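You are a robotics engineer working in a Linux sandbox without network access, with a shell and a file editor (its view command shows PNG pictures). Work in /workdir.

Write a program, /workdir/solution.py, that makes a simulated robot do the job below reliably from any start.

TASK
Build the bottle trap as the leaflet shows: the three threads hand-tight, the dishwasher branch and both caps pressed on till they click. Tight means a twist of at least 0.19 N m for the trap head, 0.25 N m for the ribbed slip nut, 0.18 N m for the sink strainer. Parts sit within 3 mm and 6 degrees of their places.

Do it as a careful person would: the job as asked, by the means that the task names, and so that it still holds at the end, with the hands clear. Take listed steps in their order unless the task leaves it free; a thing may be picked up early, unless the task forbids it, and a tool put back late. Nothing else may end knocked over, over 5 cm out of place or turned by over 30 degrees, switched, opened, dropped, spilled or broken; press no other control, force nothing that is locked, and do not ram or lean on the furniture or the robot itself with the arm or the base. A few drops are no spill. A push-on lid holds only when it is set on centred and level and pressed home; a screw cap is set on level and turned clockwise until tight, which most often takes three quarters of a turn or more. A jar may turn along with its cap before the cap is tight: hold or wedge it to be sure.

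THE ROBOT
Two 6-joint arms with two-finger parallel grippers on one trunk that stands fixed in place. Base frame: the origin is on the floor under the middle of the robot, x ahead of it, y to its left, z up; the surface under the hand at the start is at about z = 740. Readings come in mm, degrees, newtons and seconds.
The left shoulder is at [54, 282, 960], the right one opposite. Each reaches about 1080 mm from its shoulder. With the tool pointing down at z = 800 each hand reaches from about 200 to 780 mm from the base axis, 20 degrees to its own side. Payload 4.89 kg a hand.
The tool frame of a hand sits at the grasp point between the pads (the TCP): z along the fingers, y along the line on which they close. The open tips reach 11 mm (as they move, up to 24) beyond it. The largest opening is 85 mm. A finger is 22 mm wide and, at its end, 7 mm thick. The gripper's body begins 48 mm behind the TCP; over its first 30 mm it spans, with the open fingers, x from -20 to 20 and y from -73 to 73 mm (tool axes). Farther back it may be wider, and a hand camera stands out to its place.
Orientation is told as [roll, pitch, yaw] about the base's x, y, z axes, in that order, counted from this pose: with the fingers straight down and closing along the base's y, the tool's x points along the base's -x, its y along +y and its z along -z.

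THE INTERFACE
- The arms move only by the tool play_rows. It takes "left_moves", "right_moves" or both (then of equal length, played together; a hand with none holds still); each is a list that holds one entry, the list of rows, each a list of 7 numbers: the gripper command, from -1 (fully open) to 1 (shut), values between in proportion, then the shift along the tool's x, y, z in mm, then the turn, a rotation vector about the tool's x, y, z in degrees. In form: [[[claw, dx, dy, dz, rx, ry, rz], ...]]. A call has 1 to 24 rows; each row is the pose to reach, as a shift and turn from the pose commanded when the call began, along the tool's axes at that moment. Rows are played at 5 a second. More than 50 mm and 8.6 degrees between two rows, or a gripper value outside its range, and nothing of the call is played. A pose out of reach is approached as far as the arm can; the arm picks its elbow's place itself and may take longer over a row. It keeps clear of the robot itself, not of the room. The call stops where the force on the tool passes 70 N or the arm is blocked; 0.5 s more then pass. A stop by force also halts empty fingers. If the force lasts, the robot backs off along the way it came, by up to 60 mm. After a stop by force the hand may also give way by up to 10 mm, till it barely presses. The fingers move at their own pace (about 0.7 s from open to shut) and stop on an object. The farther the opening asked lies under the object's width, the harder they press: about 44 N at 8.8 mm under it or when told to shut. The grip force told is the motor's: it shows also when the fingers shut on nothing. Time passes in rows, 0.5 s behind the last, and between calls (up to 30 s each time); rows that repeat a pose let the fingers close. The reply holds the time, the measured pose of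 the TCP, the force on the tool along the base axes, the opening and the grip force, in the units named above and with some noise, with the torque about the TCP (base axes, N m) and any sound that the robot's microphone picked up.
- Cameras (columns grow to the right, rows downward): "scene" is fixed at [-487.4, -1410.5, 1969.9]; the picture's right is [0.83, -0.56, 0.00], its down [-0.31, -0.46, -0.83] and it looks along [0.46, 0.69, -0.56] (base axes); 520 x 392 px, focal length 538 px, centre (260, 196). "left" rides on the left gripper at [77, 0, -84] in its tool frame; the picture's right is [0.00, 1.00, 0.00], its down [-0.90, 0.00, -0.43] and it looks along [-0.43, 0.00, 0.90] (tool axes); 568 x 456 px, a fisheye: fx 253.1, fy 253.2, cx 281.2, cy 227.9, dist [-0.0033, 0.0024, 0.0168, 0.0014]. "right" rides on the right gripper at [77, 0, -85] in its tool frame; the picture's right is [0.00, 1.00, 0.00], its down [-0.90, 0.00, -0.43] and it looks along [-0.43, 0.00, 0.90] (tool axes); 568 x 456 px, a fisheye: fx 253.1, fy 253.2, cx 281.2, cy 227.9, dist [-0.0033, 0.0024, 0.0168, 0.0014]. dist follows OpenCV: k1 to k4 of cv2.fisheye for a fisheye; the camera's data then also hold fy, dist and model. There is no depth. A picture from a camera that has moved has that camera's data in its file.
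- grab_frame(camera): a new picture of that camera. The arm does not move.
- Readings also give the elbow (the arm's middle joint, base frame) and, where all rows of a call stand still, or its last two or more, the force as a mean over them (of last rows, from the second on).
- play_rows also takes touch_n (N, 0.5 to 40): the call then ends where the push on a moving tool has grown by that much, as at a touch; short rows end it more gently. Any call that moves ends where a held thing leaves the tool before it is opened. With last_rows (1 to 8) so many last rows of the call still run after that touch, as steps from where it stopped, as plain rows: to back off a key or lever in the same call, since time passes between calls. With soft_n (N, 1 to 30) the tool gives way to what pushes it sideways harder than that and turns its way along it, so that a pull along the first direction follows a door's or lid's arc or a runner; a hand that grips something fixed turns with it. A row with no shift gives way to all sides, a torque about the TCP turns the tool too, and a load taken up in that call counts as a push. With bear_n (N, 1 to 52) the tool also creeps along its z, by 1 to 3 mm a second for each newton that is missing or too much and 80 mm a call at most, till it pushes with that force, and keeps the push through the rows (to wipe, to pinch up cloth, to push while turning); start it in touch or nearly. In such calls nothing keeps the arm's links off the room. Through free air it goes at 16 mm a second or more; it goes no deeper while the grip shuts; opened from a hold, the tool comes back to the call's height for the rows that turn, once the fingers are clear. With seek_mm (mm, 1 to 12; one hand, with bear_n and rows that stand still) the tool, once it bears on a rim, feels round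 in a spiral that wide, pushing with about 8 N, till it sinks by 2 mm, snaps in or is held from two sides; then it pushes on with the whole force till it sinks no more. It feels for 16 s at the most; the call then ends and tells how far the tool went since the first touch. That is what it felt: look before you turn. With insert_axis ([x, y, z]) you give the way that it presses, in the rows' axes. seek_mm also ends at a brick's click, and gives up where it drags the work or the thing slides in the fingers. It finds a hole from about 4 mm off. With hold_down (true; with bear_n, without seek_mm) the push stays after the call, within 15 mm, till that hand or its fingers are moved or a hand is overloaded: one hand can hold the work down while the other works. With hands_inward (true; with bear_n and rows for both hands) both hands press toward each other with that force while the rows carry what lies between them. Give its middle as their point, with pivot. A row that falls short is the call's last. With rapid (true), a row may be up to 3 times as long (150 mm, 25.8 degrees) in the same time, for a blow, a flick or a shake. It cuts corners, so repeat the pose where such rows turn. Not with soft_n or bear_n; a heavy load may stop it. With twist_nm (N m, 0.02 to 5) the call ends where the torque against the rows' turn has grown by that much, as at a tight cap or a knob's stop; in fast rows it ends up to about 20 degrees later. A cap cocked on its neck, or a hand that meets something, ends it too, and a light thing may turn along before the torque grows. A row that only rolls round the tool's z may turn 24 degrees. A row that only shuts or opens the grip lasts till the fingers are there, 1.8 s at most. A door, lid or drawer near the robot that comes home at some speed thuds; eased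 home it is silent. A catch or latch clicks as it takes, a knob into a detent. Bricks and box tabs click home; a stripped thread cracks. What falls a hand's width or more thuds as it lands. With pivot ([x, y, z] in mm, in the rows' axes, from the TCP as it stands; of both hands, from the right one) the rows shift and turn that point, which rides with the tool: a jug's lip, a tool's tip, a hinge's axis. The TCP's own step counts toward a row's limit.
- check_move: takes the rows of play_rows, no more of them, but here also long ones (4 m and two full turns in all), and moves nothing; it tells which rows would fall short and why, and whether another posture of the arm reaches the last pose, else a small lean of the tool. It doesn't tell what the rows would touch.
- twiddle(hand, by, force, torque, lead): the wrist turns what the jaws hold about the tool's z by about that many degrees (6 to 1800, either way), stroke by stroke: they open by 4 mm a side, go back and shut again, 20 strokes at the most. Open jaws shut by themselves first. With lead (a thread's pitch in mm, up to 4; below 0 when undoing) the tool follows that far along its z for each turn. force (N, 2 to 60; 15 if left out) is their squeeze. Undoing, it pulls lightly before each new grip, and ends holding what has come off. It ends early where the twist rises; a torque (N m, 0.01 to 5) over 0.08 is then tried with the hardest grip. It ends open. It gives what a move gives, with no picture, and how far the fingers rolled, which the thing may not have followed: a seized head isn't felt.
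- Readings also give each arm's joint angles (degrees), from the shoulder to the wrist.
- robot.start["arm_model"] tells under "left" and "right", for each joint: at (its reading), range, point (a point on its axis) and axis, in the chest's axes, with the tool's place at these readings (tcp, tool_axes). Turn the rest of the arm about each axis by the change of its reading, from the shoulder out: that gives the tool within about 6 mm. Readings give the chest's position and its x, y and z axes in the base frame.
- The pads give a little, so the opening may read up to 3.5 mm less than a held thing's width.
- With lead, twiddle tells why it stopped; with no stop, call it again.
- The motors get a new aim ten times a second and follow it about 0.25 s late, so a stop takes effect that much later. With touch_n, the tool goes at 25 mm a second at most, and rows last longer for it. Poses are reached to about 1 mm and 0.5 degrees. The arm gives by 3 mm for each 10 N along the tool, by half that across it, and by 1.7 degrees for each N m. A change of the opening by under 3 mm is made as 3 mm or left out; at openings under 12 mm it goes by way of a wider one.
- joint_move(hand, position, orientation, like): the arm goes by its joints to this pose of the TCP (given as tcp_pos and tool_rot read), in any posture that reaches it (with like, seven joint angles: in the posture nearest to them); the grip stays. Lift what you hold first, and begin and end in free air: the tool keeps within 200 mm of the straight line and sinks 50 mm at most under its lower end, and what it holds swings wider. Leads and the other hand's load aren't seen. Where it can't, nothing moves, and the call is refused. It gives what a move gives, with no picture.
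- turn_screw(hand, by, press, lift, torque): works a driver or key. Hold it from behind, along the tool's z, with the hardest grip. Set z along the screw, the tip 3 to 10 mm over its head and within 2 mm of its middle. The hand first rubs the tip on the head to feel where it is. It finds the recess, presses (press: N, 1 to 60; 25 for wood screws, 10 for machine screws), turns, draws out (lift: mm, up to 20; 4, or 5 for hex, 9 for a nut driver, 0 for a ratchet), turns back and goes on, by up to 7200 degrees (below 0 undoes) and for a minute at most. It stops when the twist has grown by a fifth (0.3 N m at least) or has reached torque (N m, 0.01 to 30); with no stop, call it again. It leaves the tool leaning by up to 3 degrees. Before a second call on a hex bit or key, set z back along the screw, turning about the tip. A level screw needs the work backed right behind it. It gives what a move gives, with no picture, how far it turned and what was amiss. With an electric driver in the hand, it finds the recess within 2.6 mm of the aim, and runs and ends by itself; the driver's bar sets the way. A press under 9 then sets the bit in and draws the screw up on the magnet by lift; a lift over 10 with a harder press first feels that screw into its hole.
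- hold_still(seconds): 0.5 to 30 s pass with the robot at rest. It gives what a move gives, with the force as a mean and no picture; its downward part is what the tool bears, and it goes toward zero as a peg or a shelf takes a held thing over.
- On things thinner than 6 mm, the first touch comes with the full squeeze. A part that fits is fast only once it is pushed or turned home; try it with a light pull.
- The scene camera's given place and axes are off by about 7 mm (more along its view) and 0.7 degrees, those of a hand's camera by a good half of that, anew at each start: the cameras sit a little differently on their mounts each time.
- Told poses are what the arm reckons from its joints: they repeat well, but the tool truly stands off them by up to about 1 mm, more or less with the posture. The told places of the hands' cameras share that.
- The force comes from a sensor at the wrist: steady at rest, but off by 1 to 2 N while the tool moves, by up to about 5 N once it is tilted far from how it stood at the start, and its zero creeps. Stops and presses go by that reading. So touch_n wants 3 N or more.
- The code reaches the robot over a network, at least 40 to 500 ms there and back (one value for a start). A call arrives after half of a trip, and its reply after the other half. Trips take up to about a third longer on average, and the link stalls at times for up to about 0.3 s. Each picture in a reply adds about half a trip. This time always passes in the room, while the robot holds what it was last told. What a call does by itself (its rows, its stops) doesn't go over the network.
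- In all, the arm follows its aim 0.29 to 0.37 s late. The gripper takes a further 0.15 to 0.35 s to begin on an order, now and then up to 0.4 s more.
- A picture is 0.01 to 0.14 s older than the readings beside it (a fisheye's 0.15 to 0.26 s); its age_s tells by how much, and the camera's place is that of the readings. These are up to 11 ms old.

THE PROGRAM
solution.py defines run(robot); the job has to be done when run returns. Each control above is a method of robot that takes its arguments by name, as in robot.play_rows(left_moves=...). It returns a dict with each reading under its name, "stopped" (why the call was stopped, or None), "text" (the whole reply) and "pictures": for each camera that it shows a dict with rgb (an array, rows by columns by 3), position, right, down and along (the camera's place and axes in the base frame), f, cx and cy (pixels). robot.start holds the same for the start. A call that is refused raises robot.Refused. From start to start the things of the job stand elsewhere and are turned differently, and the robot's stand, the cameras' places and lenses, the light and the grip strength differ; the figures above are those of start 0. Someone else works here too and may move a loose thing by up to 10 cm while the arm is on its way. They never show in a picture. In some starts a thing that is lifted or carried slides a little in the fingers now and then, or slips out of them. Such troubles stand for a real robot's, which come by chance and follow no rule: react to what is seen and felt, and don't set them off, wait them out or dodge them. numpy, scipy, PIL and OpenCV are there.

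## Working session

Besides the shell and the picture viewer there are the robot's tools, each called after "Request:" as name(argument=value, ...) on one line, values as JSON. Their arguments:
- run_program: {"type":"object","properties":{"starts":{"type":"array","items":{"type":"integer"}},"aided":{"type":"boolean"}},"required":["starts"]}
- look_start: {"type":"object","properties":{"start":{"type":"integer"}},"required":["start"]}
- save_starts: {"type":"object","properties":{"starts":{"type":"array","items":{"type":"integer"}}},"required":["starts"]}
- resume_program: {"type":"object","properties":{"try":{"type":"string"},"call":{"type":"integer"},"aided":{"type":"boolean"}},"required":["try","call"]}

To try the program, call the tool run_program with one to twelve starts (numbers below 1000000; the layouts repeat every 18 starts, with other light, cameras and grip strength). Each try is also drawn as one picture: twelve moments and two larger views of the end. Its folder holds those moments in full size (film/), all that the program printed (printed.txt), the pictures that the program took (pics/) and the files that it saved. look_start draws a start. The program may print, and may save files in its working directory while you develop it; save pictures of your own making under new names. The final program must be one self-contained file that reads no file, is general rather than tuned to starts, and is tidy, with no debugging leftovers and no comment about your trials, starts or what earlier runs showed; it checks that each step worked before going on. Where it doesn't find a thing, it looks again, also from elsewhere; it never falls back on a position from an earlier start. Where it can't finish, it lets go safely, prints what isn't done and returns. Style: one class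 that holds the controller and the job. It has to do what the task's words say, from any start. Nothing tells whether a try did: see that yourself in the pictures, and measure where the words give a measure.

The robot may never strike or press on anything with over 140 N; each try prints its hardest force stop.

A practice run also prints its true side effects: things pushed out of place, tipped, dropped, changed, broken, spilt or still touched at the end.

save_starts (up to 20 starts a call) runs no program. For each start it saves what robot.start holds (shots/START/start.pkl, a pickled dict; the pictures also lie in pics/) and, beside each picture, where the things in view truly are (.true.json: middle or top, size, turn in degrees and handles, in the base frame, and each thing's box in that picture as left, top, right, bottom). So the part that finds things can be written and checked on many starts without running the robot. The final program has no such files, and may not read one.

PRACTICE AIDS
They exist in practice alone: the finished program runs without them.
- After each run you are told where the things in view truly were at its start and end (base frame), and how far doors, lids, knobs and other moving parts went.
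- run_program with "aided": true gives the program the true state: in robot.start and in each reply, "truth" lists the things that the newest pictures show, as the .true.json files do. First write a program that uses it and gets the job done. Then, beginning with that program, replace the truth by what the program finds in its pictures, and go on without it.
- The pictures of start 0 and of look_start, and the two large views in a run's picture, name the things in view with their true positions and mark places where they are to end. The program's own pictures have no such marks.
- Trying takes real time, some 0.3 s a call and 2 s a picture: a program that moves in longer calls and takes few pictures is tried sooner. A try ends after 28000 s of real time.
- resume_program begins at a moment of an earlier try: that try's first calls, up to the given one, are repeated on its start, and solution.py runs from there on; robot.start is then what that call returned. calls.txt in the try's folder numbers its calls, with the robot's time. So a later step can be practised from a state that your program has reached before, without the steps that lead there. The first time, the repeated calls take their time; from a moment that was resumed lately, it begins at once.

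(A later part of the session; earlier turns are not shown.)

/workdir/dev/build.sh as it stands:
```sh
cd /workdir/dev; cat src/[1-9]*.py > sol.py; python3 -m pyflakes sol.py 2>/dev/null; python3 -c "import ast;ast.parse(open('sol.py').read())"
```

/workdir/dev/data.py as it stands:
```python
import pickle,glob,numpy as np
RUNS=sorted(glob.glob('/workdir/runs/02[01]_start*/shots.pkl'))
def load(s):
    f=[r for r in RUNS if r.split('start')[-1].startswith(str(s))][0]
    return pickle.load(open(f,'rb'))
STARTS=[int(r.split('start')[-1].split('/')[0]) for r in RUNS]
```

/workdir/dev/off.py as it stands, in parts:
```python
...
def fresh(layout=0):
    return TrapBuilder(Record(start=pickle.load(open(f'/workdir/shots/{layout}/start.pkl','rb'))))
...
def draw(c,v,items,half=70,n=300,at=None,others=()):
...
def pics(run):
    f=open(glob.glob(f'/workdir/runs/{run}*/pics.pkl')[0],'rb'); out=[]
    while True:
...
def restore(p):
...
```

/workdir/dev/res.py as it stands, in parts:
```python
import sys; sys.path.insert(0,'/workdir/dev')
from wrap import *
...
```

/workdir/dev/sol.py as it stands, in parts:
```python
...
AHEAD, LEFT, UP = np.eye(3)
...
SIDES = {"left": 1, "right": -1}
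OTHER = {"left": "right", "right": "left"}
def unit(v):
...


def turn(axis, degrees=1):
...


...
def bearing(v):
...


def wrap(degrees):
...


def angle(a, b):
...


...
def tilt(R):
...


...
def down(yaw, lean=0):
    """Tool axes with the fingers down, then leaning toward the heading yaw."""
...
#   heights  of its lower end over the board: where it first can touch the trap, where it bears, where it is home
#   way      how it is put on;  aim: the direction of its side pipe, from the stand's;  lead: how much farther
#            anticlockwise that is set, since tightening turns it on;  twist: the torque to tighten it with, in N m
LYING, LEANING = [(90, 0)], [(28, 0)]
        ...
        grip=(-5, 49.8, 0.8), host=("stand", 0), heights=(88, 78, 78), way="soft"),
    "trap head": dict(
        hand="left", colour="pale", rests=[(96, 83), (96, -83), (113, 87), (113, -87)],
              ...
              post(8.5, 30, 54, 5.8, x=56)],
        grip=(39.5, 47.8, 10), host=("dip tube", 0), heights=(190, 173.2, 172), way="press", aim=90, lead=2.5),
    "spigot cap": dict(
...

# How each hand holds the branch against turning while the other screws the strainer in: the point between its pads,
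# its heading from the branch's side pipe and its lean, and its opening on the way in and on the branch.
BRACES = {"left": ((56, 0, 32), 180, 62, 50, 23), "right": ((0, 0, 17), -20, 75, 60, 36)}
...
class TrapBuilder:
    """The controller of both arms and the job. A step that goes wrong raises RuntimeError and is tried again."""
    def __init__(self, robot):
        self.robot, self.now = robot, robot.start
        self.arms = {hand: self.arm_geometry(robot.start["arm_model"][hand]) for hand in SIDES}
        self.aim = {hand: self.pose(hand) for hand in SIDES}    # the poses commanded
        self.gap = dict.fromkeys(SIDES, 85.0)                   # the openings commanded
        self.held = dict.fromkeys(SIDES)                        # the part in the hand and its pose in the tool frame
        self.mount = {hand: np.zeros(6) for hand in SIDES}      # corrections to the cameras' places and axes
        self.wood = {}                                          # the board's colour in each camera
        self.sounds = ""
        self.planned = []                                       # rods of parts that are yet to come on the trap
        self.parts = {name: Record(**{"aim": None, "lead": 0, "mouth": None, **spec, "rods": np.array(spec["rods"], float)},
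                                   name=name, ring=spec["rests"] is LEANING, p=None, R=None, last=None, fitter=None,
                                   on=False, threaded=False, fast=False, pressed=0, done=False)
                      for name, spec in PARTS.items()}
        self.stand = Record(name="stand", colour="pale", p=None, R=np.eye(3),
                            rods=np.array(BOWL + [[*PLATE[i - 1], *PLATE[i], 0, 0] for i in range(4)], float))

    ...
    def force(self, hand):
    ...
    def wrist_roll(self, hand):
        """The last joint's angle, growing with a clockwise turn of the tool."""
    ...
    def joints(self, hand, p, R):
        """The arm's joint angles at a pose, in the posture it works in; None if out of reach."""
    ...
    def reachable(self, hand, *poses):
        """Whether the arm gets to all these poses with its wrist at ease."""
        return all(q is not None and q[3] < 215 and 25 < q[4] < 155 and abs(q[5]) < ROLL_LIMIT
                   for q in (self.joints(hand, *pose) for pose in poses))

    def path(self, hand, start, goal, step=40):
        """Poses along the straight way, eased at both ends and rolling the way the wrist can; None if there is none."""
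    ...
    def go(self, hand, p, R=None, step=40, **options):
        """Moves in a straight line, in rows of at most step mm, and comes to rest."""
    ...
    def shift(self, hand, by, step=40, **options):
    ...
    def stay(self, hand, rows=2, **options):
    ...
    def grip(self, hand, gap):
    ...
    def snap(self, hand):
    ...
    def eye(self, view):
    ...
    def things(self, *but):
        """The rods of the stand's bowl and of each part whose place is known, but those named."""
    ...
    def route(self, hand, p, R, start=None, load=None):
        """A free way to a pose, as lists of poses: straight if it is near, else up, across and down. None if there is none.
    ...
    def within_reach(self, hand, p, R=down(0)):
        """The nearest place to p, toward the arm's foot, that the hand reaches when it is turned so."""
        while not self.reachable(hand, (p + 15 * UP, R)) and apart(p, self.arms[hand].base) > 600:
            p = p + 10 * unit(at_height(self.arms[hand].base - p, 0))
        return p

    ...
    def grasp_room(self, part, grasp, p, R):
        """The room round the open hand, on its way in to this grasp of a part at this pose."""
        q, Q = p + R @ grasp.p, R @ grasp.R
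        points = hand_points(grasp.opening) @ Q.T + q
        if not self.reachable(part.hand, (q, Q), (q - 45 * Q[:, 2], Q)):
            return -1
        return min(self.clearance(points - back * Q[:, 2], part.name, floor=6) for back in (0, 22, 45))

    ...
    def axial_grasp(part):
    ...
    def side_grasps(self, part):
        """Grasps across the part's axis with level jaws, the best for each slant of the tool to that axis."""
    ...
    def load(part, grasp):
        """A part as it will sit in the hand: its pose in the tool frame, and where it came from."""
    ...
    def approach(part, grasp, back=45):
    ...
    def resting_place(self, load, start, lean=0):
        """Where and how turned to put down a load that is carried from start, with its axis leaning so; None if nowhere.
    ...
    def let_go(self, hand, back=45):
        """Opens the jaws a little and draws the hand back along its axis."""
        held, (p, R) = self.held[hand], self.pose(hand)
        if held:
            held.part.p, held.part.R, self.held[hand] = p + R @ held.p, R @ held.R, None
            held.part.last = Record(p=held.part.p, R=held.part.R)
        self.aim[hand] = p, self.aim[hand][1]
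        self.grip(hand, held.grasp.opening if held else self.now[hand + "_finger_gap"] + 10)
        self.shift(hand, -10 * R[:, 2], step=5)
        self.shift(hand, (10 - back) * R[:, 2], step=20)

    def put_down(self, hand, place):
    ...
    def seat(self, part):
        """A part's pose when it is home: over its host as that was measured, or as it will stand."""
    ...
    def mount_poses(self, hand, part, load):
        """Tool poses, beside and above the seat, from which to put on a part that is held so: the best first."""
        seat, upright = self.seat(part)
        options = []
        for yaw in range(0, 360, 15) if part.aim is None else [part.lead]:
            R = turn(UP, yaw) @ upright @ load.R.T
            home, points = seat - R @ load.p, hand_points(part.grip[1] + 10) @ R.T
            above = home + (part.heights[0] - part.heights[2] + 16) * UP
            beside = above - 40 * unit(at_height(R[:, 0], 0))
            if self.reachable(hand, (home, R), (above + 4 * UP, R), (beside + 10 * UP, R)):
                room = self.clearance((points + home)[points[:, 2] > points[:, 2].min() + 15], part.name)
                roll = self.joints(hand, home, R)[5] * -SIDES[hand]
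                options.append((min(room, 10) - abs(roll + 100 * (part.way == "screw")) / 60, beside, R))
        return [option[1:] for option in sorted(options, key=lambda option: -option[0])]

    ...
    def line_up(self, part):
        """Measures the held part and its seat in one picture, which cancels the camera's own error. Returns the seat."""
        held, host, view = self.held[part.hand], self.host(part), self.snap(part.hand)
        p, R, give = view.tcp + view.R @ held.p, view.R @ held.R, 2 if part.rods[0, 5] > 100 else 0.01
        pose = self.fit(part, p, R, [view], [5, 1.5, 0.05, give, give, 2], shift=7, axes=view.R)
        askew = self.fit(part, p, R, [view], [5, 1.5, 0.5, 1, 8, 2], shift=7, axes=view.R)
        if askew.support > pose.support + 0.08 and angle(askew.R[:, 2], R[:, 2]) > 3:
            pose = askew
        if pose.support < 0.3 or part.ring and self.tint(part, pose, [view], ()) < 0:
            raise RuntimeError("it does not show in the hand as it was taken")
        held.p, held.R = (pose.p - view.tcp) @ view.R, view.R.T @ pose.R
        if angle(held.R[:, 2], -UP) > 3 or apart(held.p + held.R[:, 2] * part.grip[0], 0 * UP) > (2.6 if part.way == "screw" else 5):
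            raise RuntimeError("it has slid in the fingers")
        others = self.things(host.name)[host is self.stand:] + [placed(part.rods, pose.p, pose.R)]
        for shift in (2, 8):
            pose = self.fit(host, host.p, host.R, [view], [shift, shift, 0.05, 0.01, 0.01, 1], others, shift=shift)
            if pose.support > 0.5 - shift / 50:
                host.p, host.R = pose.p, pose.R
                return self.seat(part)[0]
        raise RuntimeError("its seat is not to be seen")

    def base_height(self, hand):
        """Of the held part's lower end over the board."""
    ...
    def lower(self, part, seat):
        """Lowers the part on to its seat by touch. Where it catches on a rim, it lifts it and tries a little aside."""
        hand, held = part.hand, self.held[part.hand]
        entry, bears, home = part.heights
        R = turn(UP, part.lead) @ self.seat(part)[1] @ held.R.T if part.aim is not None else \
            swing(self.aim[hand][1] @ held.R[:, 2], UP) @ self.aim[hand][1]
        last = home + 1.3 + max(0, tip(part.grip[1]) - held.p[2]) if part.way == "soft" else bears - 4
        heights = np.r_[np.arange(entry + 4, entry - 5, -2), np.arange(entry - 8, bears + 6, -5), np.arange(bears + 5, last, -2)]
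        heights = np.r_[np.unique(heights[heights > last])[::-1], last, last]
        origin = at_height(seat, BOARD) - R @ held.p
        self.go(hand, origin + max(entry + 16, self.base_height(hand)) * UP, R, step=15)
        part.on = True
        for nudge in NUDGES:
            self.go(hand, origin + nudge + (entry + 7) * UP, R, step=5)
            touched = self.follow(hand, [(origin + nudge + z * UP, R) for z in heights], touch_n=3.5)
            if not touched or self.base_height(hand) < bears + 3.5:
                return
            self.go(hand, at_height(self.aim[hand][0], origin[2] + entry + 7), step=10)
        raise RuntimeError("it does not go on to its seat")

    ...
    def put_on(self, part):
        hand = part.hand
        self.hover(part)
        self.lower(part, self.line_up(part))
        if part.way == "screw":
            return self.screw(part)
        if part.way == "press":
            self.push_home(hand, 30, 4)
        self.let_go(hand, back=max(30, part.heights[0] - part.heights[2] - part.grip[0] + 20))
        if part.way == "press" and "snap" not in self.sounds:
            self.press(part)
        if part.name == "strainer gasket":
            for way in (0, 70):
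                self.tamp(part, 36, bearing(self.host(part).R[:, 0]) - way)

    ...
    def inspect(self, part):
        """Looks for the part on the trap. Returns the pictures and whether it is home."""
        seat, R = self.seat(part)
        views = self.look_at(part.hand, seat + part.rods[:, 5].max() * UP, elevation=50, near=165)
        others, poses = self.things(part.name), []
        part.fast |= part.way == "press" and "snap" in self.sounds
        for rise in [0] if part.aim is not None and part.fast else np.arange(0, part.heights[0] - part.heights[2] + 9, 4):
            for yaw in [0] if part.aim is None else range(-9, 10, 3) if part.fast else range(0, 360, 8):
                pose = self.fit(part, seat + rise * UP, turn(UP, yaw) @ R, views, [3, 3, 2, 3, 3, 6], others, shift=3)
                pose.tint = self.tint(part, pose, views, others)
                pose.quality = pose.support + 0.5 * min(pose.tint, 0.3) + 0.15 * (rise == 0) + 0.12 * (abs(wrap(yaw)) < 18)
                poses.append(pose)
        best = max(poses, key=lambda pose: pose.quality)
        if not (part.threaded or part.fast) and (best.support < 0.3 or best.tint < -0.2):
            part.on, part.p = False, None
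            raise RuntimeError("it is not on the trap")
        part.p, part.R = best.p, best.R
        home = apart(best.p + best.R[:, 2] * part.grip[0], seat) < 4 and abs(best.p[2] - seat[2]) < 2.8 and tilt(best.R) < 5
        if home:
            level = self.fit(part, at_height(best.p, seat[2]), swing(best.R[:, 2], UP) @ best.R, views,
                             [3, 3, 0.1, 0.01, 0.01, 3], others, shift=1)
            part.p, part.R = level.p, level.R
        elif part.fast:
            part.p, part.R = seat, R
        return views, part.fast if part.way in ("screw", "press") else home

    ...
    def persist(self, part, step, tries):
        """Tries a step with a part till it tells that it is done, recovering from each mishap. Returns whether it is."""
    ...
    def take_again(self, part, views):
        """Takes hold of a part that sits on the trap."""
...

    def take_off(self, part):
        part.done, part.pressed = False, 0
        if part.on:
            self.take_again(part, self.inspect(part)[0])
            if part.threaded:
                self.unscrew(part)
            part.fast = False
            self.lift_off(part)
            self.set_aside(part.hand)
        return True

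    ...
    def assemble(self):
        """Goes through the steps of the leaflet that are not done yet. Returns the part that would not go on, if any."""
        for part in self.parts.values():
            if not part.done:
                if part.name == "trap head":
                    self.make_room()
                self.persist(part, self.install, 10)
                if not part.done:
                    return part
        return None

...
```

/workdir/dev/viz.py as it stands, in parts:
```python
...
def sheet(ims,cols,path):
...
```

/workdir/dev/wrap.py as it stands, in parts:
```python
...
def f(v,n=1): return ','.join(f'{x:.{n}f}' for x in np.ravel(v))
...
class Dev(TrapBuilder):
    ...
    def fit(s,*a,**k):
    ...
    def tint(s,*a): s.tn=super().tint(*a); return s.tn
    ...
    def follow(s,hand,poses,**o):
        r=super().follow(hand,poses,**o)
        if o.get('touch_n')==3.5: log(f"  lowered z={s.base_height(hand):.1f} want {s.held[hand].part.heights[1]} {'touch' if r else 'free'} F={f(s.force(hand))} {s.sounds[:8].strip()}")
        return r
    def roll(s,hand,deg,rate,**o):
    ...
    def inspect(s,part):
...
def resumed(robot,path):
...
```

```bash
cd /workdir && cat > solution.py <<'E'
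import sys; sys.path.insert(0,'/workdir/dev')
from wrap import *
def run(robot):
    c=resumed(robot,'035_start245/state_248.pkl'); part=c.parts['trap head']; h=part.hand
    c.take_again(part,c.inspect(part)[0]); r0=c.wrist_roll(h)
    def rep(tag):
        c.stay(h,rows=3,bear_n=8); m=c.now[h+'_moment']; c.snap(h)
        print(tag,round(c.wrist_roll(h)-r0,1),m[2],c.robot.T['trap head']['yaw'],f(c.force(h),0),c.sounds[-20:].strip())
    rep('start')
    for i in range(8): TrapBuilder.roll(c,h,1.5,1,bear_n=8); rep('in')
    for i in range(7): TrapBuilder.roll(c,h,-6,2,bear_n=8); rep('out')
    for i in range(16): TrapBuilder.roll(c,h,2.5,1,bear_n=8); rep('in')
    c.let_go(h); c.inspect(part); print(c.robot.T['trap head'])
E
```

```text
(no output)
```

Request:
resume_program(try="035_start245", call=248, aided=true)

```text
start 245: the program ran to its end; ended at 606 s after 148 calls; force stops 0; side effects: none; picture: runs/036_start245/film.png
truly, at the start (base frame, mm): catch cup middle [512.0, 156.0, 785.0], turned 28.0 degrees; bowl seal middle [545.0, 250.0, 763.0], turned -90.0 degrees; vent float middle [768.0, 189.0, 764.0], turned 172.0 degrees; dip tube middle [601.0, -370.0, 822.0], turned 114.0 degrees; slip washer middle [535.0, -140.0, 764.0], turned -90.0 degrees; strainer gasket middle [635.0, -300.0, 763.0], turned -90.0 degrees; strainer insert middle [735.0, -220.0, 770.0], turned -90.0 degrees; trap head middle [666.0, 176.0, 775.0], turned -65.0 degrees; vent cap middle [652.0, 380.0, 755.0], turned 0.0 degrees; ribbed slip nut middle [544.0, -240.0, 763.0], turned -126.0 degrees; dishwasher branch middle [635.0, -190.0, 779.0], turned -90.0 degrees; spigot cap middle [496.0, -373.0, 750.0], turned -63.0 degrees; sink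 strainer middle [735.0, -140.0, 772.0], turned -90.0 degrees; trap bowl stand middle [685.0, 0.0, 791.0], turned -90.0 degrees; trap parts board middle [740.0, 0.0, 761.0], turned -90.0 degrees
truly, at the end (base frame, mm): vent float middle [768.0, 189.0, 764.0], turned 172.0 degrees; dip tube middle [601.0, -370.0, 822.0], turned 114.0 degrees; slip washer middle [535.0, -140.0, 764.0], turned -90.0 degrees; strainer gasket middle [635.0, -300.0, 763.0], turned -90.0 degrees; strainer insert middle [735.0, -220.0, 770.0], turned -90.0 degrees; trap head middle [689.0, -31.0, 857.0], turned -84.0 degrees; vent cap middle [652.0, 380.0, 755.0], turned 0.0 degrees; ribbed slip nut middle [544.0, -240.0, 763.0], turned -127.0 degrees; dishwasher branch middle [635.0, -190.0, 779.0], turned -90.0 degrees; spigot cap middle [496.0, -373.0, 750.0], turned -63.0 degrees; sink strainer middle [735.0, -140.0, 772.0], turned -90.0 degrees; trap bowl stand middle [685.0, 0.0, 791.0], turned -90.0 degrees; trap parts board middle [740.0, 0.0, 761.0], turned -90.0 degrees; leaflet middle [889.0, 0.0, 885.0], turned -90.0 degrees
start 0.0 0.02 -84.0 -1,0,8 
in 0.9 0.36 -85.0 -2,0,8 
in 2.4 0.36 -87.0 -2,1,9 
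in 3.7 0.37 -88.0 -1,0,7 
in 5.3 0.35 -89.0 -1,1,9 
in 6.7 0.45 -90.0 -2,0,9 
in 8.3 0.41 -90.0 -3,-1,8 
in 9.7 0.37 -90.0 -2,0,8 
in 11.6 0.33 -90.0 -3,-1,8 
out 6.9 -0.34 -85.0 -2,1,9 
out 0.6 -0.27 -79.0 -2,0,8 
out -5.6 -0.18 -73.0 -1,1,7 
out -11.9 -0.09 -67.0 -2,0,6 
out -17.8 -0.04 -61.0 -2,1,7 
out -23.8 -0.03 -55.0 -2,1,9 
out -29.8 -0.03 -49.0 -2,1,7 
in -27.7 0.04 -51.0 -2,0,7 
in -24.9 0.05 -53.0 -1,0,7 
in -22.5 0.06 -56.0 -2,0,9 
in -19.9 0.05 -58.0 -2,-1,6 
in -17.6 0.04 -61.0 -1,1,9 
in -14.9 0.08 -63.0 -2,1,9 
in -12.7 0.1 -65.0 -2,1,9 
in -10.2 0.15 -68.0 -2,1,9 
in -7.6 0.16 -71.0 -2,1,8 
in -5.4 0.21 -73.0 -2,0,7 
in -3.0 0.24 -75.0 -2,0,10 
in -0.3 0.27 -78.0 -2,0,9 
in 2.1 0.29 -80.0 -2,1,8 
in 4.8 0.23 -81.0 -3,-2,7 
in 7.3 0.32 -82.0 -1,-3,8 
in 9.4 0.33 -84.0 -1,-3,8 
{'name': 'trap head', 'centre': [689.0, -31.0, 857.0], 'size': [121.0, 58.0, 74.0], 'yaw': -84.0, 'tilt': 0, 'foot_top_z': [820.0, 894.0]}
```

```bash
cd /workdir && sed -n '303,333p' runs/035_start234/calls.txt | cut -c1-100 | tr '\n' ';'; cat > /tmp/t4.py <<'E'
import sys; sys.path.insert(0,"/workdir/dev")
from off import *
P=pics('035_start234'); p=P[-1]; c,v=restore(p); part=c.parts['dip tube']; h='right'
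print(len(P),p['n'],p['where'],np.round(part.R[:,2],2))
gr=sorted(c.side_grasps(part),key=lambda g:-g.merit); c.aim[h]=(v.tcp,v.R)
for g in gr[:8]:
    q,R=c.approach(part,g,0); pl=c.resting_place(c.load(part,g),(q+44*UP,R),0)
    if pl is None: print(round(angle(g.R[:,2],-UP)),None); continue
    Q=pl.R@g.R; t=pl.p+pl.R@g.p
    print(round(angle(g.R[:,2],-UP)),np.round(t),np.round(Q[:,2],2),[None if (j:=c.joints(h,t+d,Q)) is None else np.round(j) for d in (0*UP,-45*Q[:,2])])
E
OMP_NUM_THREADS=1 python /tmp/t4.py; python -c "
import pickle;m=pickle.load(open('/workdir/shots/0/start.pkl','rb'))['arm_model']['right'];print(m['range'])"
```

```text
303 565.3 s play_rows;304 567.4 s play_rows;305 569.3 s play_rows;306 570.8 s play_rows;307 575.6 s play_rows;308 577.3 s play_rows;309 578.5 s play_rows;310 580.8 s play_rows;311 582.3 s play_rows;312 583.4 s play_rows;313 585.0 s play_rows;314 586.1 s play_rows;315 587.6 s play_rows;316 588.7 s play_rows;317 590.2 s play_rows;318 591.3 s play_rows;319 593.2 s play_rows;320 594.3 s play_rows;321 595.4 s play_rows;322 596.5 s play_rows;323 597.6 s play_rows;324 598.7 s play_rows;325 599.8 s play_rows;326 600.9 s play_rows;327 602.0 s play_rows;328 603.1 s play_rows;329 604.2 s play_rows;330 605.3 s play_rows;331 606.4 s play_rows;332 607.7 s play_rows;50 301 ['install', 'fetch', 'stand_up', 'pick', 'take'] [ 0. -1. -0.]
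50 [434. 149. 889.] [ 0.04 -0.76 -0.64] [array([ 55.,  60.,  39.,  56., 118., -27.]), array([ 56.,  68.,  19.,  43., 117., -26.])]
50 [434. 149. 889.] [ 0.04 -0.76 -0.64] [array([ 55.,  60.,  39.,  56., 118., 153.]), array([ 56.,  68.,  19.,  43., 117., 154.])]
50 [434. 149. 911.] [ 0.04 -0.76 -0.64] [array([ 55.,  59.,  37.,  53., 118., -27.]), array([ 56.,  69.,  14.,  39., 117., -26.])]
50 [434. 149. 911.] [ 0.04 -0.76 -0.64] [array([ 55.,  59.,  37.,  53., 118., 153.]), array([ 56.,  69.,  14.,  39., 117., 154.])]
60 [426. 149. 914.] [ 0.48 -0.72 -0.5 ] [array([ 62.,  50.,  59.,  70., 140., -43.]), array([ 64.,  54.,  50.,  62., 138., -40.])]
60 [426. 149. 908.] [ 0.48 -0.72 -0.5 ] [array([ 62.,  51.,  60.,  71., 140., -43.]), array([ 64.,  54.,  50.,  62., 138., -40.])]
60 [426. 149. 914.] [ 0.48 -0.72 -0.5 ] [array([ 62.,  50.,  59.,  70., 140., 137.]), array([ 64.,  54.,  50.,  62., 138., 140.])]
60 [426. 149. 908.] [ 0.48 -0.72 -0.5 ] [array([ 62.,  51.,  60.,  71., 140., 137.]), array([ 64.,  54.,  50.,  62., 138., 140.])]
[[-170.0, 170.0], [-95.0, 112.0], [0.0, 0.0], [2.0, 164.0], [-66.0, 273.0], [-170.0, 170.0], [-175.0, 175.0]]
```

View /workdir/runs/035_start234/film.png

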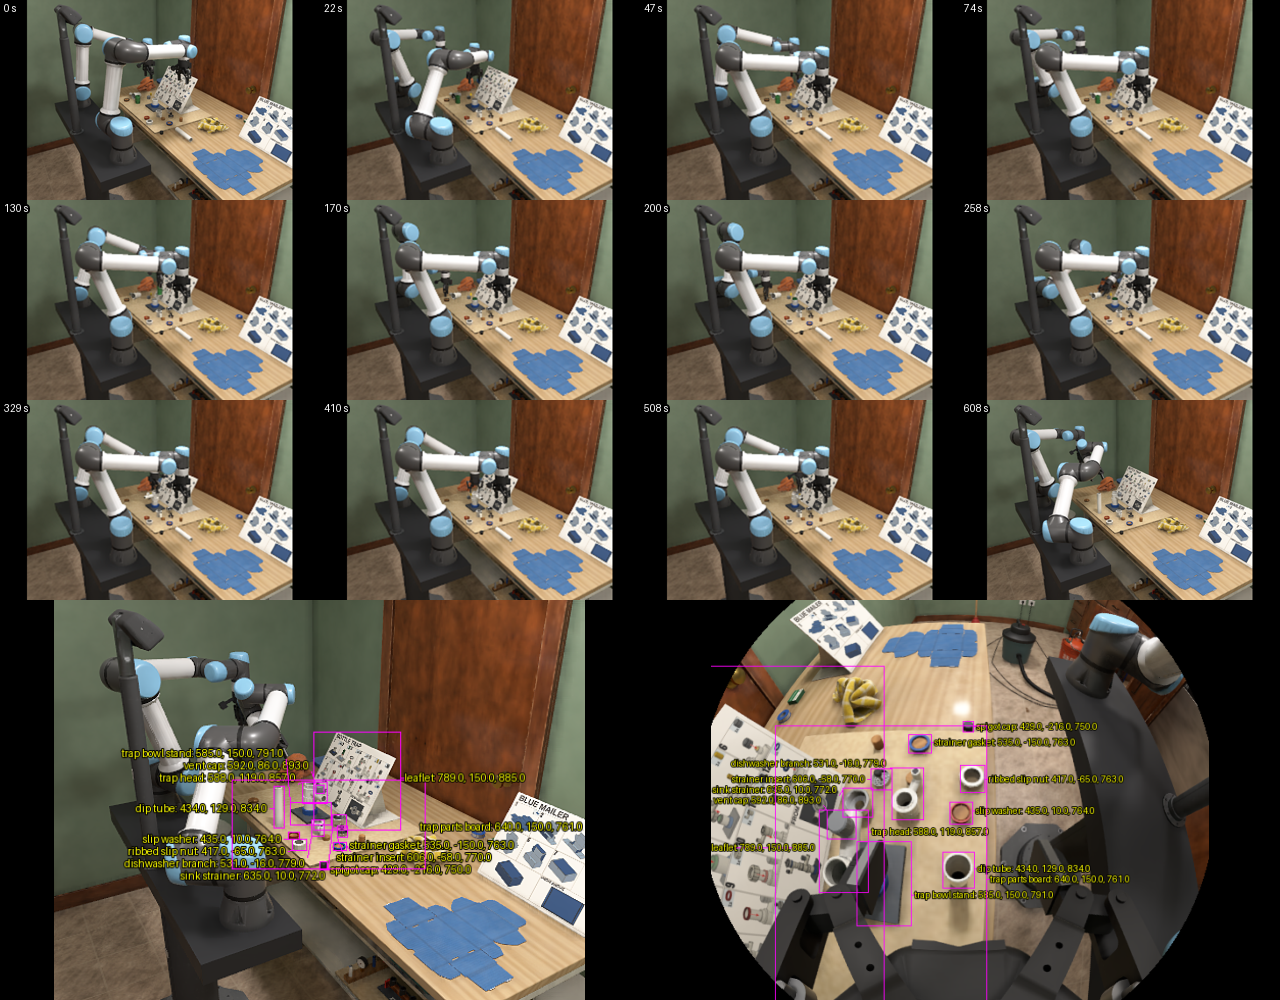

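```bash
cd /workdir && cat > /tmp/e.py <<'E'
import sys; sys.path.insert(0,'/tmp'); from sub import *
sub('3_motion','q is not None and q[3] < 215 and','q is not None and q[2] > 24 and q[3] < 215 and')
sub('3_motion','with its wrist at ease','with its elbow and wrist at ease')
sub('6_find','self.arms[hand].base) > 600:','self.arms[hand].base) > 450:')
sub('7_grasp','''        self.shift(hand, -10 * R[:, 2], step=5)
        self.shift(hand, (10 - back) * R[:, 2], step=20)
''','''        way = [p - d * R[:, 2] for d in range(10, back + 5, 5) if self.joints(hand, p - (d + 10) * R[:, 2], R) is not None]
        if way:
            self.go(hand, way[0], step=5)
            self.go(hand, way[-1], step=20)
''')
sub('8_mount','back=max(30, part.heights[0] - part.heights[2] - part.grip[0] + 20))','back=max(30, round(part.heights[0] - part.heights[2] - part.grip[0]) + 20))')
# no lead
sub('2_parts','''aim: the direction of its side pipe, from the stand's;  lead: how much farther
#            anticlockwise that is set, since tightening turns it on;  twist: the torque to tighten it with, in N m''','''aim: the direction of its side pipe, from the stand's
#   twist    the torque to tighten it with, in N m''')
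sub('2_parts','aim=90, lead=2.5)','aim=90)')
sub('3_motion','"aim": None, "lead": 0,','"aim": None,')
sub('8_mount','else [part.lead]:','else [0]:')
sub('8_mount','R = turn(UP, part.lead) @ self.seat(part)[1] @ held.R.T','R = self.seat(part)[1] @ held.R.T')
sub('2_parts','''# How each hand holds''','''# The grip on the trap head's body, which is wider than its neck and so turns it more firmly.
BODY_GRIP = (44, 50.8, 10)

# How each hand holds''')
sub('9_job','range(-9, 10, 3) if part.fast','range(-6, 16, 3) if part.fast')
sub('9_job','''    def take_off(self, part):''','''    def turn_home(self, head):
        """Turns the tight head on if its side pipe stands short of its place. Returns whether there was no need to."""
        short = wrap(bearing(head.R[:, 0]) - bearing(self.seat(head)[1][:, 0]))
        if short < 1.8:
            return True
        head.grip = BODY_GRIP
        self.take_again(head, [])
        self.stay(head.hand, bear_n=8)
        self.roll(head.hand, short + 2.5, 1, bear_n=8, twist_nm=0.55)
        self.let_go(head.hand)
        self.inspect(head)
        return False

    def take_off(self, part):''')
sub('9_job','''                if not part.done:
                    return part
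''','''                if not part.done:
                    return part
                if part.name == "trap head":
                    self.persist(part, self.turn_home, 3)
''')
E
python /tmp/e.py; sh dev/build.sh; cat > /tmp/t5.py <<'E'
import sys; sys.path.insert(0,"/workdir/dev")
from off import *
for S in [(585,150),(635,-50),(585,-50),(685,50),(785,0),(735,50),(685,100),(735,150),(785,100),(785,-100)]:
    c=fresh(); c.stand.p=np.array([*S,752.]); out=''
    for part in c.parts.values():
        L=c.load(part,c.axial_grasp(part)); a=[len(c.mount_poses(h,part,L)) for h in (part.hand,OTHER[part.hand])]
        out+=f' {a[0]}/{a[1]}'
    b=c.parts['dishwasher branch']; bp,bR=c.seat(b)
    for h in SIDES:
        point,yaw,lean,_,_=BRACES[h]; R=down(bearing(bR[:,0])+yaw,lean); p=bp+bR@point-10*R[:,2]
        out+=' '+h+str([None if (j:=c.joints(h,q,R)) is None else round(j[2]) for q in (p,p-120*R[:,2]+30*UP)])
    print(S,out)
E
python /tmp/t5.py
```

```text
(585, 150)  22/22 22/22 1/1 22/22 22/22 22/22 22/22 22/22 1/1 16/22 22/22 22/22 22/22 left[114, 102] right[103, 121]
(635, -50)  22/22 22/22 1/1 22/22 22/22 22/22 22/22 22/22 1/1 22/22 22/22 22/22 22/22 left[104, 102] right[116, 130]
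(585, -50)  22/22 22/22 1/1 22/22 22/22 22/22 22/22 22/22 1/1 22/22 22/22 22/22 22/22 left[113, 110] right[124, 138]
(685, 50)  22/22 22/22 1/1 22/22 22/22 19/22 22/22 22/22 1/1 16/22 22/22 22/22 22/22 left[99, 91] right[99, 115]
(785, 0)  22/22 22/22 1/1 10/22 10/22 0/0 15/15 15/15 0/1 0/17 13/13 9/9 0/0 left[78, 73] right[85, 101]
(735, 50)  22/22 22/22 1/1 22/22 22/22 0/22 21/22 20/22 1/1 0/22 16/22 13/22 10/22 left[89, 82] right[90, 106]
(685, 100)  22/22 22/22 1/1 22/22 22/22 11/22 22/22 22/22 1/1 0/22 20/22 15/22 12/22 left[98, 89] right[94, 111]
(735, 150)  22/0 22/12 1/0 22/16 22/16 0/22 0/22 0/22 0/1 0/22 0/22 0/22 0/22 left[88, 77] right[79, 98]
(785, 100)  22/0 22/10 1/0 22/13 22/13 0/16 0/22 0/22 0/1 0/22 0/22 0/22 0/17 left[79, 69] right[75, 93]
(785, -100)  0/22 10/22 0/1 0/22 0/22 16/0 22/0 22/0 1/0 15/0 22/0 22/0 17/0 left[72, 73] right[93, 105]
```

```bash
cd /workdir && python - <<'E'
import sys; sys.path.insert(0,'/tmp'); from sub import *
sub('3_motion','q is not None and q[2] > 24 and q[3] < 215 and','q is not None and q[3] < 215 and')
sub('3_motion','with its elbow and wrist at ease','with its wrist at ease')
sub('7_grasp','(q, Q), (q - 45 * Q[:, 2], Q))','(q, Q), (q - 60 * Q[:, 2], Q))')
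E
sh dev/build.sh; python /tmp/t5.py | sed -n 5p; cat > solution.py <<'E'
import sys; sys.path.insert(0,'/workdir/dev')
from wrap import *
def run(robot):
    c=resumed(robot,'035_start245/state_248.pkl'); part=c.parts['trap head']
    print(c.persist(part,c.turn_home,3))
E
cat > /tmp/t6.py <<'E'
import sys; sys.path.insert(0,"/workdir/dev")
from off import *
P=pics('035_start234'); p=P[-1]; c,v=restore(p); part=c.parts['dip tube']; h='right'
gr=sorted(c.side_grasps(part),key=lambda g:-g.merit); g=gr[0]
part.p=np.array([434,135,752.]); part.R=np.eye(3)
z=unit(np.array([0.04,-0.76,-0.64])); 
for yaw in (-87,):
  for s in (1,-1):
    Q=down(yaw,50) if s>0 else down(yaw,50)@turn(UP,180); print(np.round(Q[:,2],2))
    for d in (45,52,56):
        q=np.array([434,149,889.])-d*Q[:,2]; j=c.joints(h,q,Q); print(d,None if j is None else np.round(j), c.route(h,np.array([430,-430,1080.]),down(0),(q,Q)) is not None)
E
python /tmp/t6.py
```

```text
(785, 0)  22/22 22/22 1/1 13/22 13/22 9/9 22/22 21/21 1/1 0/22 17/17 13/13 11/11 left[78, 73] right[85, 101]
[ 0.04 -0.76 -0.64]
45 [ 56.  68.  19.  43. 117. 155.] True
52 [ 57.  71.  13.  40. 117. 155.] True
56 None False
[ 0.04 -0.76 -0.64]
45 [ 56.  68.  19.  43. 117. -25.] True
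52 [ 57.  71.  13.  40. 117. -25.] True
56 None False
```

Request:
resume_program(try="035_start245", call=248, aided=true)

```text
start 245: the program ran to its end; ended at 481 s after 17 calls; force stops 0; side effects: none; picture: runs/037_start245/film.png
truly, at the start (base frame, mm): catch cup middle [512.0, 156.0, 785.0], turned 28.0 degrees; bowl seal middle [545.0, 250.0, 763.0], turned -90.0 degrees; vent float middle [768.0, 189.0, 764.0], turned 172.0 degrees; dip tube middle [601.0, -370.0, 822.0], turned 114.0 degrees; slip washer middle [535.0, -140.0, 764.0], turned -90.0 degrees; strainer gasket middle [635.0, -300.0, 763.0], turned -90.0 degrees; strainer insert middle [735.0, -220.0, 770.0], turned -90.0 degrees; trap head middle [666.0, 176.0, 775.0], turned -65.0 degrees; vent cap middle [652.0, 380.0, 755.0], turned 0.0 degrees; ribbed slip nut middle [544.0, -240.0, 763.0], turned -126.0 degrees; dishwasher branch middle [635.0, -190.0, 779.0], turned -90.0 degrees; spigot cap middle [496.0, -373.0, 750.0], turned -63.0 degrees; sink strainer middle [735.0, -140.0, 772.0], turned -90.0 degrees; trap bowl stand middle [685.0, 0.0, 791.0], turned -90.0 degrees; trap parts board middle [740.0, 0.0, 761.0], turned -90.0 degrees
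truly, at the end (base frame, mm): vent float middle [768.0, 189.0, 764.0], turned 172.0 degrees; dip tube middle [601.0, -370.0, 822.0], turned 114.0 degrees; slip washer middle [535.0, -140.0, 764.0], turned -90.0 degrees; strainer gasket middle [635.0, -300.0, 763.0], turned -90.0 degrees; strainer insert middle [735.0, -220.0, 770.0], turned -90.0 degrees; trap head middle [685.0, -32.0, 857.0], turned -89.0 degrees; vent cap middle [652.0, 380.0, 755.0], turned 0.0 degrees; ribbed slip nut middle [544.0, -240.0, 763.0], turned -127.0 degrees; dishwasher branch middle [635.0, -190.0, 779.0], turned -90.0 degrees; spigot cap middle [496.0, -373.0, 750.0], turned -63.0 degrees; sink strainer middle [735.0, -140.0, 772.0], turned -90.0 degrees; trap bowl stand middle [685.0, 0.0, 791.0], turned -90.0 degrees; trap parts board middle [740.0, 0.0, 761.0], turned -90.0 degrees; leaflet middle [889.0, 0.0, 885.0], turned -90.0 degrees
True
```

```bash
cd /workdir && cat runs/037_start245/log.txt | cut -c1-140
```

```text
== trap head call 0 pic 0 t=453.2
  grip room=20 slant=0 w=50.8 g=50.9/33.9 F=-0.9,-0.3,0.8
  stroke 7 tot 7 stop Mz=-0.3 z=67.5
  inspect True d=-0.2,0.1,0.1 t=0.3 sup=0.74 tint=0.48 err=0.1,-0.4,-0.0 t0/0 y-89.4/-89.0 [820.0, 894.0]
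```

```bash
cd /workdir && awk '/^== /{p=($0~/tube/)} p' runs/035_start245/log.txt | cut -c1-150 | sed 's/  lowered//; s/want.*F=/F=/' | head -40; awk '/^== /{p=($0~/vent cap/)} p' runs/035_start260/log.txt | cut -c1-150 | sed 's/  lowered//; s/want.*F=/F=/' | head -26;  awk '/^== /{p=($0~/cup/)} p' runs/035_start261/log.txt | cut -c1-150 | sed 's/  lowered//; s/want.*F=/F=/' | head -26
```

```text
== dip tube call 340 pic 52 t=624.5
  located q=0.61+0.88 err=-0.7,-0.3,0.7 t0/0
  grip room=20 slant=0 w=32.0 g=31.7/28.9 F=0.5,-0.9,0.6
  lineup held d=1.9,-0.1,0.0 tilt=0.3 true d=1,0,3 t0 seat d=-0.8,0.1 sup=0.87,0.69,0.68,0.84 tint=0.62
 z=28.6 F=0.2,-0.6,0.6 
 z=64.9 F=-1.0,-0.4,-0.7 
 z=28.6 F=1.2,-0.5,1.3 
 z=28.6 F=-0.5,-0.9,0.0 
 z=28.6 F=-0.6,0.7,0.8 
 z=32.7 F=-1.2,-0.6,-0.5 
 z=145.6 F=-0.4,0.1,0.8 
 z=145.4 F=0.3,-0.7,1.1 
 z=145.5 F=0.0,0.4,1.5 
 z=72.2 F=-1.1,0.0,-1.2 
 z=144.2 F=0.4,-0.8,1.0 
 z=145.6 F=0.2,0.4,0.9 
 z=145.6 F=0.7,0.4,0.8 
 z=145.7 F=0.4,0.0,0.9 
 z=145.9 F=-0.1,0.1,1.5 
!! The dip tube: it does not go on to its seat.
   STOP 413 stopped in row 12 (right hand): the held thing left the tool; the commanded pose is now the measured one
   HEARD 413 : thud
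!! The dip tube: it slipped out of the fingers.
  located q=0.31+0.83 err=-1.0,-0.0,0.7 t0/0
  grip room=20 slant=0 w=32.0 g=32.0/29.2 F=0.0,-0.1,1.2
   STOP 479 stopped in row 4 (right hand): the held thing left the tool; the commanded pose is now the measured one
!! The dip tube: it slipped out of the fingers.
  located q=0.36+0.81 err=-0.6,0.0,0.6 t0/0
  grip room=20 slant=0 w=32.0 g=31.7/25.9 F=0.4,-0.3,1.2
  lineup held d=0.4,-0.7,-0.0 tilt=0.5 true d=-0,-1,-1 t0 seat d=0.1,0.1 sup=0.85,0.79,0.80,0.85 tint=0.62
 z=24.8 F=-0.1,-0.2,1.7 
  inspect True d=1.0,2.1,0.2 t=0.8 sup=0.77 tint=0.62 err=-0.4,0.5,0.5 t0/0 [777.0, 942.0]
== vent cap call 281 pic 46 t=583.8
  located q=0.67+0.65 err=0.6,0.5,0.7 t0/0
  grip room=20 slant=0 w=30.8 g=30.5/26.2 F=0.1,0.0,-0.6
  lineup held d=-0.5,-0.2,-0.0 tilt=0.0 true d=1,-0,0 t0 seat d=0.2,0.3 sup=0.62,0.60,0.59,0.76 tint=-0.59
 z=136.8 F=-0.3,0.2,-0.6 
 z=136.7 F=0.1,0.3,-0.4 
 z=137.3 F=-0.1,0.2,-0.5 
 z=137.2 F=-0.7,-0.2,-0.3 
 z=136.9 F=-0.7,1.0,-1.1 
 z=137.8 F=-0.7,-0.5,-0.1 
 z=137.5 F=0.6,0.8,-0.7 
 z=138.3 F=-0.4,0.2,0.7 
 z=138.3 F=-0.2,0.2,-0.5 
 z=138.0 F=0.3,-0.2,0.2 
 z=138.7 F=0.1,0.2,0.7 
 z=138.3 F=-0.1,0.3,0.4 
 z=138.2 F=-0.3,0.4,0.0 
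 z=138.2 F=-0.5,0.2,0.1 
 z=138.1 F=-0.7,0.2,0.1 
!! The vent cap: it does not go on to its seat.
  put down vent cap -46,315,-0 lean 0 dz=0.3
  located q=0.66+0.73 err=0.5,0.4,0.9 t0/0
  grip room=20 slant=0 w=30.8 g=30.8/27.8 F=-0.3,0.4,-0.1
  lineup held d=-0.6,-0.0,-0.0 tilt=0.0 true d=0,0,1 t0 seat d=0.0,-0.1 sup=0.62,0.60,0.60,0.76 tint=-0.59
 z=130.6 F=-0.2,-0.1,0.9 
  push True tips=142.3
== catch cup call 52 pic 14 t=91.5
  located q=0.82+0.72 err=0.4,0.7,-0.2 t0/0
  grip room=20 slant=0 w=41.6 g=40.7/19.8 F=-0.4,-0.4,0.8
  lineup held d=0.5,0.1,0.0 tilt=0.0 true d=-0,0,4 t0 seat d=-0.3,-0.3 sup=0.73,0.56,0.68,0.95 tint=9.00
 z=26.2 F=0.1,-0.2,0.9 
 z=80.2 F=-0.6,-0.3,0.3 
 z=26.5 F=0.4,-0.5,0.4 
 z=26.3 F=-0.5,-0.3,0.7 
 z=26.4 F=0.2,0.0,0.5 
 z=80.3 F=-0.6,-0.5,0.5 
 z=43.0 F=0.7,0.4,-0.9 
 z=80.7 F=0.4,-0.5,0.0 
 z=81.5 F=-0.5,0.2,0.3 
 z=82.0 F=0.2,-0.2,0.7 
 z=80.9 F=-0.1,-0.9,0.6 
 z=81.2 F=0.5,-0.9,0.4 
 z=80.1 F=0.3,-0.7,0.1 
 z=82.1 F=-0.2,-0.2,0.8 
 z=82.3 F=0.0,-0.1,1.4 
!! The catch cup: it does not go on to its seat.
  put down catch cup -135,105,0 lean 0 dz=4.5
  located q=0.77+0.63 err=0.7,0.1,-0.0 t0/0
  grip room=20 slant=0 w=41.6 g=41.6/20.4 F=-0.2,-0.5,0.5
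  lineup held d=-0.1,0.4,0.0 tilt=0.0 true d=0,0,-0 t0 seat d=0.3,0.1 sup=0.64,0.63,0.78,0.94 tint=9.00
 z=22.4 F=-0.3,-0.7,0.9 
  inspect True d=-1.8,-1.1,-0.2 t=1.6 sup=0.83 tint=0.88 err=0.3,-0.6,-0.0 t0/0 [774.0, 840.0]
```

```bash
cd /workdir && python - <<'E'
import sys; sys.path.insert(0,'/tmp'); from sub import *
sub('8_mount','''            touched = self.follow(hand, [(origin + nudge + z * UP, R) for z in heights], touch_n=3.5)
            if not touched or self.base_height(hand) < bears + 3.5:''','''            touched = self.follow(hand, [(origin + nudge + z * UP, R) for z in heights], touch_n=3.5 + 1.5 * nudge.any())
            if not touched or self.base_height(hand) < bears + (8 if part.way == "set" else 3.5):''')
sub('8_mount','self.tint(part, pose, [view], ()) < 0:','self.tint(part, pose, [view], ()) < -0.35:')
E
sed -i "s/o.get('touch_n')==3.5:/o.get('touch_n') in (3.5,5.0) and sys._getframe(1).f_code.co_name=='lower':/" dev/wrap.py; sh dev/build.sh; for r in 035_start269 035_start251 030_start223; do awk '/^== /{p=($0~/vent cap/)} p' runs/$r/log.txt | cut -c1-120 | head -9; done; grep -h -A1 "lineup" runs/03[05]*/log.txt | grep -B1 "not show" | head; cat > /tmp/t7.py <<'E'
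import sys; sys.path.insert(0,"/workdir/dev")
from off import *
ims=[]
for run in ('035_start269','030_start223'):
    P=pics(run); K=[i for i,p in enumerate(P) if p['tag']=='vent cap' and p['where'][-1]=='take']
    for k in K[:3]:
        c,v=restore(P[k]); part=c.parts['vent cap']; print(P[k]['T']['vent cap'],np.round(part.p,1),round(tilt(part.R)))
        give=1 if tilt(part.R)>1 else .01
        ch=c.fit(part,part.p,part.R,[v],[6,6,.1,give,give,3],c.things(part.name),shift=5); print(np.round(ch.p-part.p,1),ch.support)
        ims+= [draw(c,v,[(part,part.p,part.R)],half=50),draw(c,v,[(part,ch.p,ch.R)],half=50)]
sheet(ims,6,'/tmp/a.png')
E
python /tmp/t7.py
```

```text
== vent cap call 270 pic 44 t=602.7
  located q=0.58+0.41 err=-3.6,0.8,5.0 t69/27
!! The vent cap: it is no longer where it was.
  located q=0.66+0.53 err=-0.4,0.0,2.6 t157/27
!! The vent cap: it is no longer where it was.
  located q=0.62+0.47 err=-0.5,0.3,2.0 t27/27
  grip room=17 slant=0 w=30.8 g=30.8/28.0 F=0.7,-0.4,0.7
  lineup held d=-0.6,0.6,0.0 tilt=0.0 true d=-1,1,1 t1 seat d=0.1,-0.0 sup=0.60,0.67,0.68,0.77 tint=-0.61
  lowered z=131.3 want 129.7 touch F=0.7,-0.3,0.6 
== vent cap call 272 pic 44 t=496.9
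  located q=0.64+0.44 err=-0.3,0.1,2.9 t59/27
  grip room=12 slant=60 w=30.6 g=30.4/20.9 F=-0.3,0.3,0.5
  put down vent cap -14,315,0 lean 0 dz=5.3
  located q=0.75+0.73 err=0.0,0.6,1.5 t89/90
  grip room=11 slant=50 w=30.6 g=30.4/23.7 F=1.0,-0.8,1.6
  put down vent cap 1,300,0 lean 0 dz=1.9
  located q=0.74+0.80 err=0.3,0.5,0.7 t0/0
  grip room=20 slant=0 w=30.8 g=30.7/22.1 F=-0.5,0.4,1.3
== vent cap call 247 pic 41 t=498.0
  located q=0.61+0.72 err=0.2,-0.4,4.0 t180/180
!! The vent cap: it is no longer where it was.
  located q=0.63+0.51 err=1.0,-1.4,1.8 t178/180
!! The vent cap: it is no longer where it was.
  located q=0.64+0.49 err=1.3,-1.3,1.4 t179/180
  grip room=12 slant=120 w=30.6 g=30.0/35.5 F=0.8,-0.2,-0.4
  put down vent cap -20,309,15 lean 90 dz=0.4
  located q=0.72+0.75 err=0.1,0.5,1.3 t90/90
  lineup held d=0.0,0.0,0.0 tilt=0.0 true d=-0,0,1 t0 seat d=0.0,0.0 sup=0.00,0.80,0.62,0.61 tint=-0.08
!! The slip washer: it does not show in the hand as it was taken.
--
  lineup held d=0.0,0.0,0.0 tilt=0.0 true d=1,0,1 t1 seat d=0.0,0.0 sup=0.83,0.82,0.64,0.74 tint=-0.04
!! The slip washer: it does not show in the hand as it was taken.
{'name': 'vent cap', 'centre': [718.0, 517.0, 758.0], 'size': [31.0, 31.0, 26.0], 'yaw': -12.0, 'tilt': 27, 'foot_top_z': [738.0, 778.0]} [708.8 528.6 758.2] 69
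[ 4.7 -3.1 -0.1] 0.44745699833271485
{'name': 'vent cap', 'centre': [718.0, 517.0, 758.0], 'size': [31.0, 31.0, 26.0], 'yaw': -12.0, 'tilt': 27, 'foot_top_z': [738.0, 778.0]} [717.9 522.  772.6] 157
[-0.4 -3.9 -0.1] 0.5163223284968309
{'name': 'vent cap', 'centre': [718.0, 517.0, 758.0], 'size': [31.0, 31.0, 26.0], 'yaw': -12.0, 'tilt': 27, 'foot_top_z': [738.0, 778.0]} [717.6 511.5 748.4] 27
[0.1 1.3 0.1] 0.695282939171246
{'name': 'vent cap', 'centre': [658.0, 358.0, 753.0], 'size': [31.0, 31.0, 26.0], 'yaw': 106.0, 'tilt': 180, 'foot_top_z': [740.0, 766.0]} [658.3 357.6 770. ] 180
[ 0.3  4.4 -0. ] 0.7396173758763551
{'name': 'vent cap', 'centre': [658.0, 358.0, 753.0], 'size': [31.0, 31.0, 26.0], 'yaw': 106.0, 'tilt': 180, 'foot_top_z': [740.0, 766.0]} [659.4 356.4 767.8] 178
[-1.   4.1 -0. ] 0.8737556854278037
{'name': 'vent cap', 'centre': [658.0, 358.0, 753.0], 'size': [31.0, 31.0, 26.0], 'yaw': 106.0, 'tilt': 180, 'foot_top_z': [740.0, 766.0]} [659.6 356.6 767.4] 179
[ 1.5  0.7 -0. ] 0.815278531791496
```

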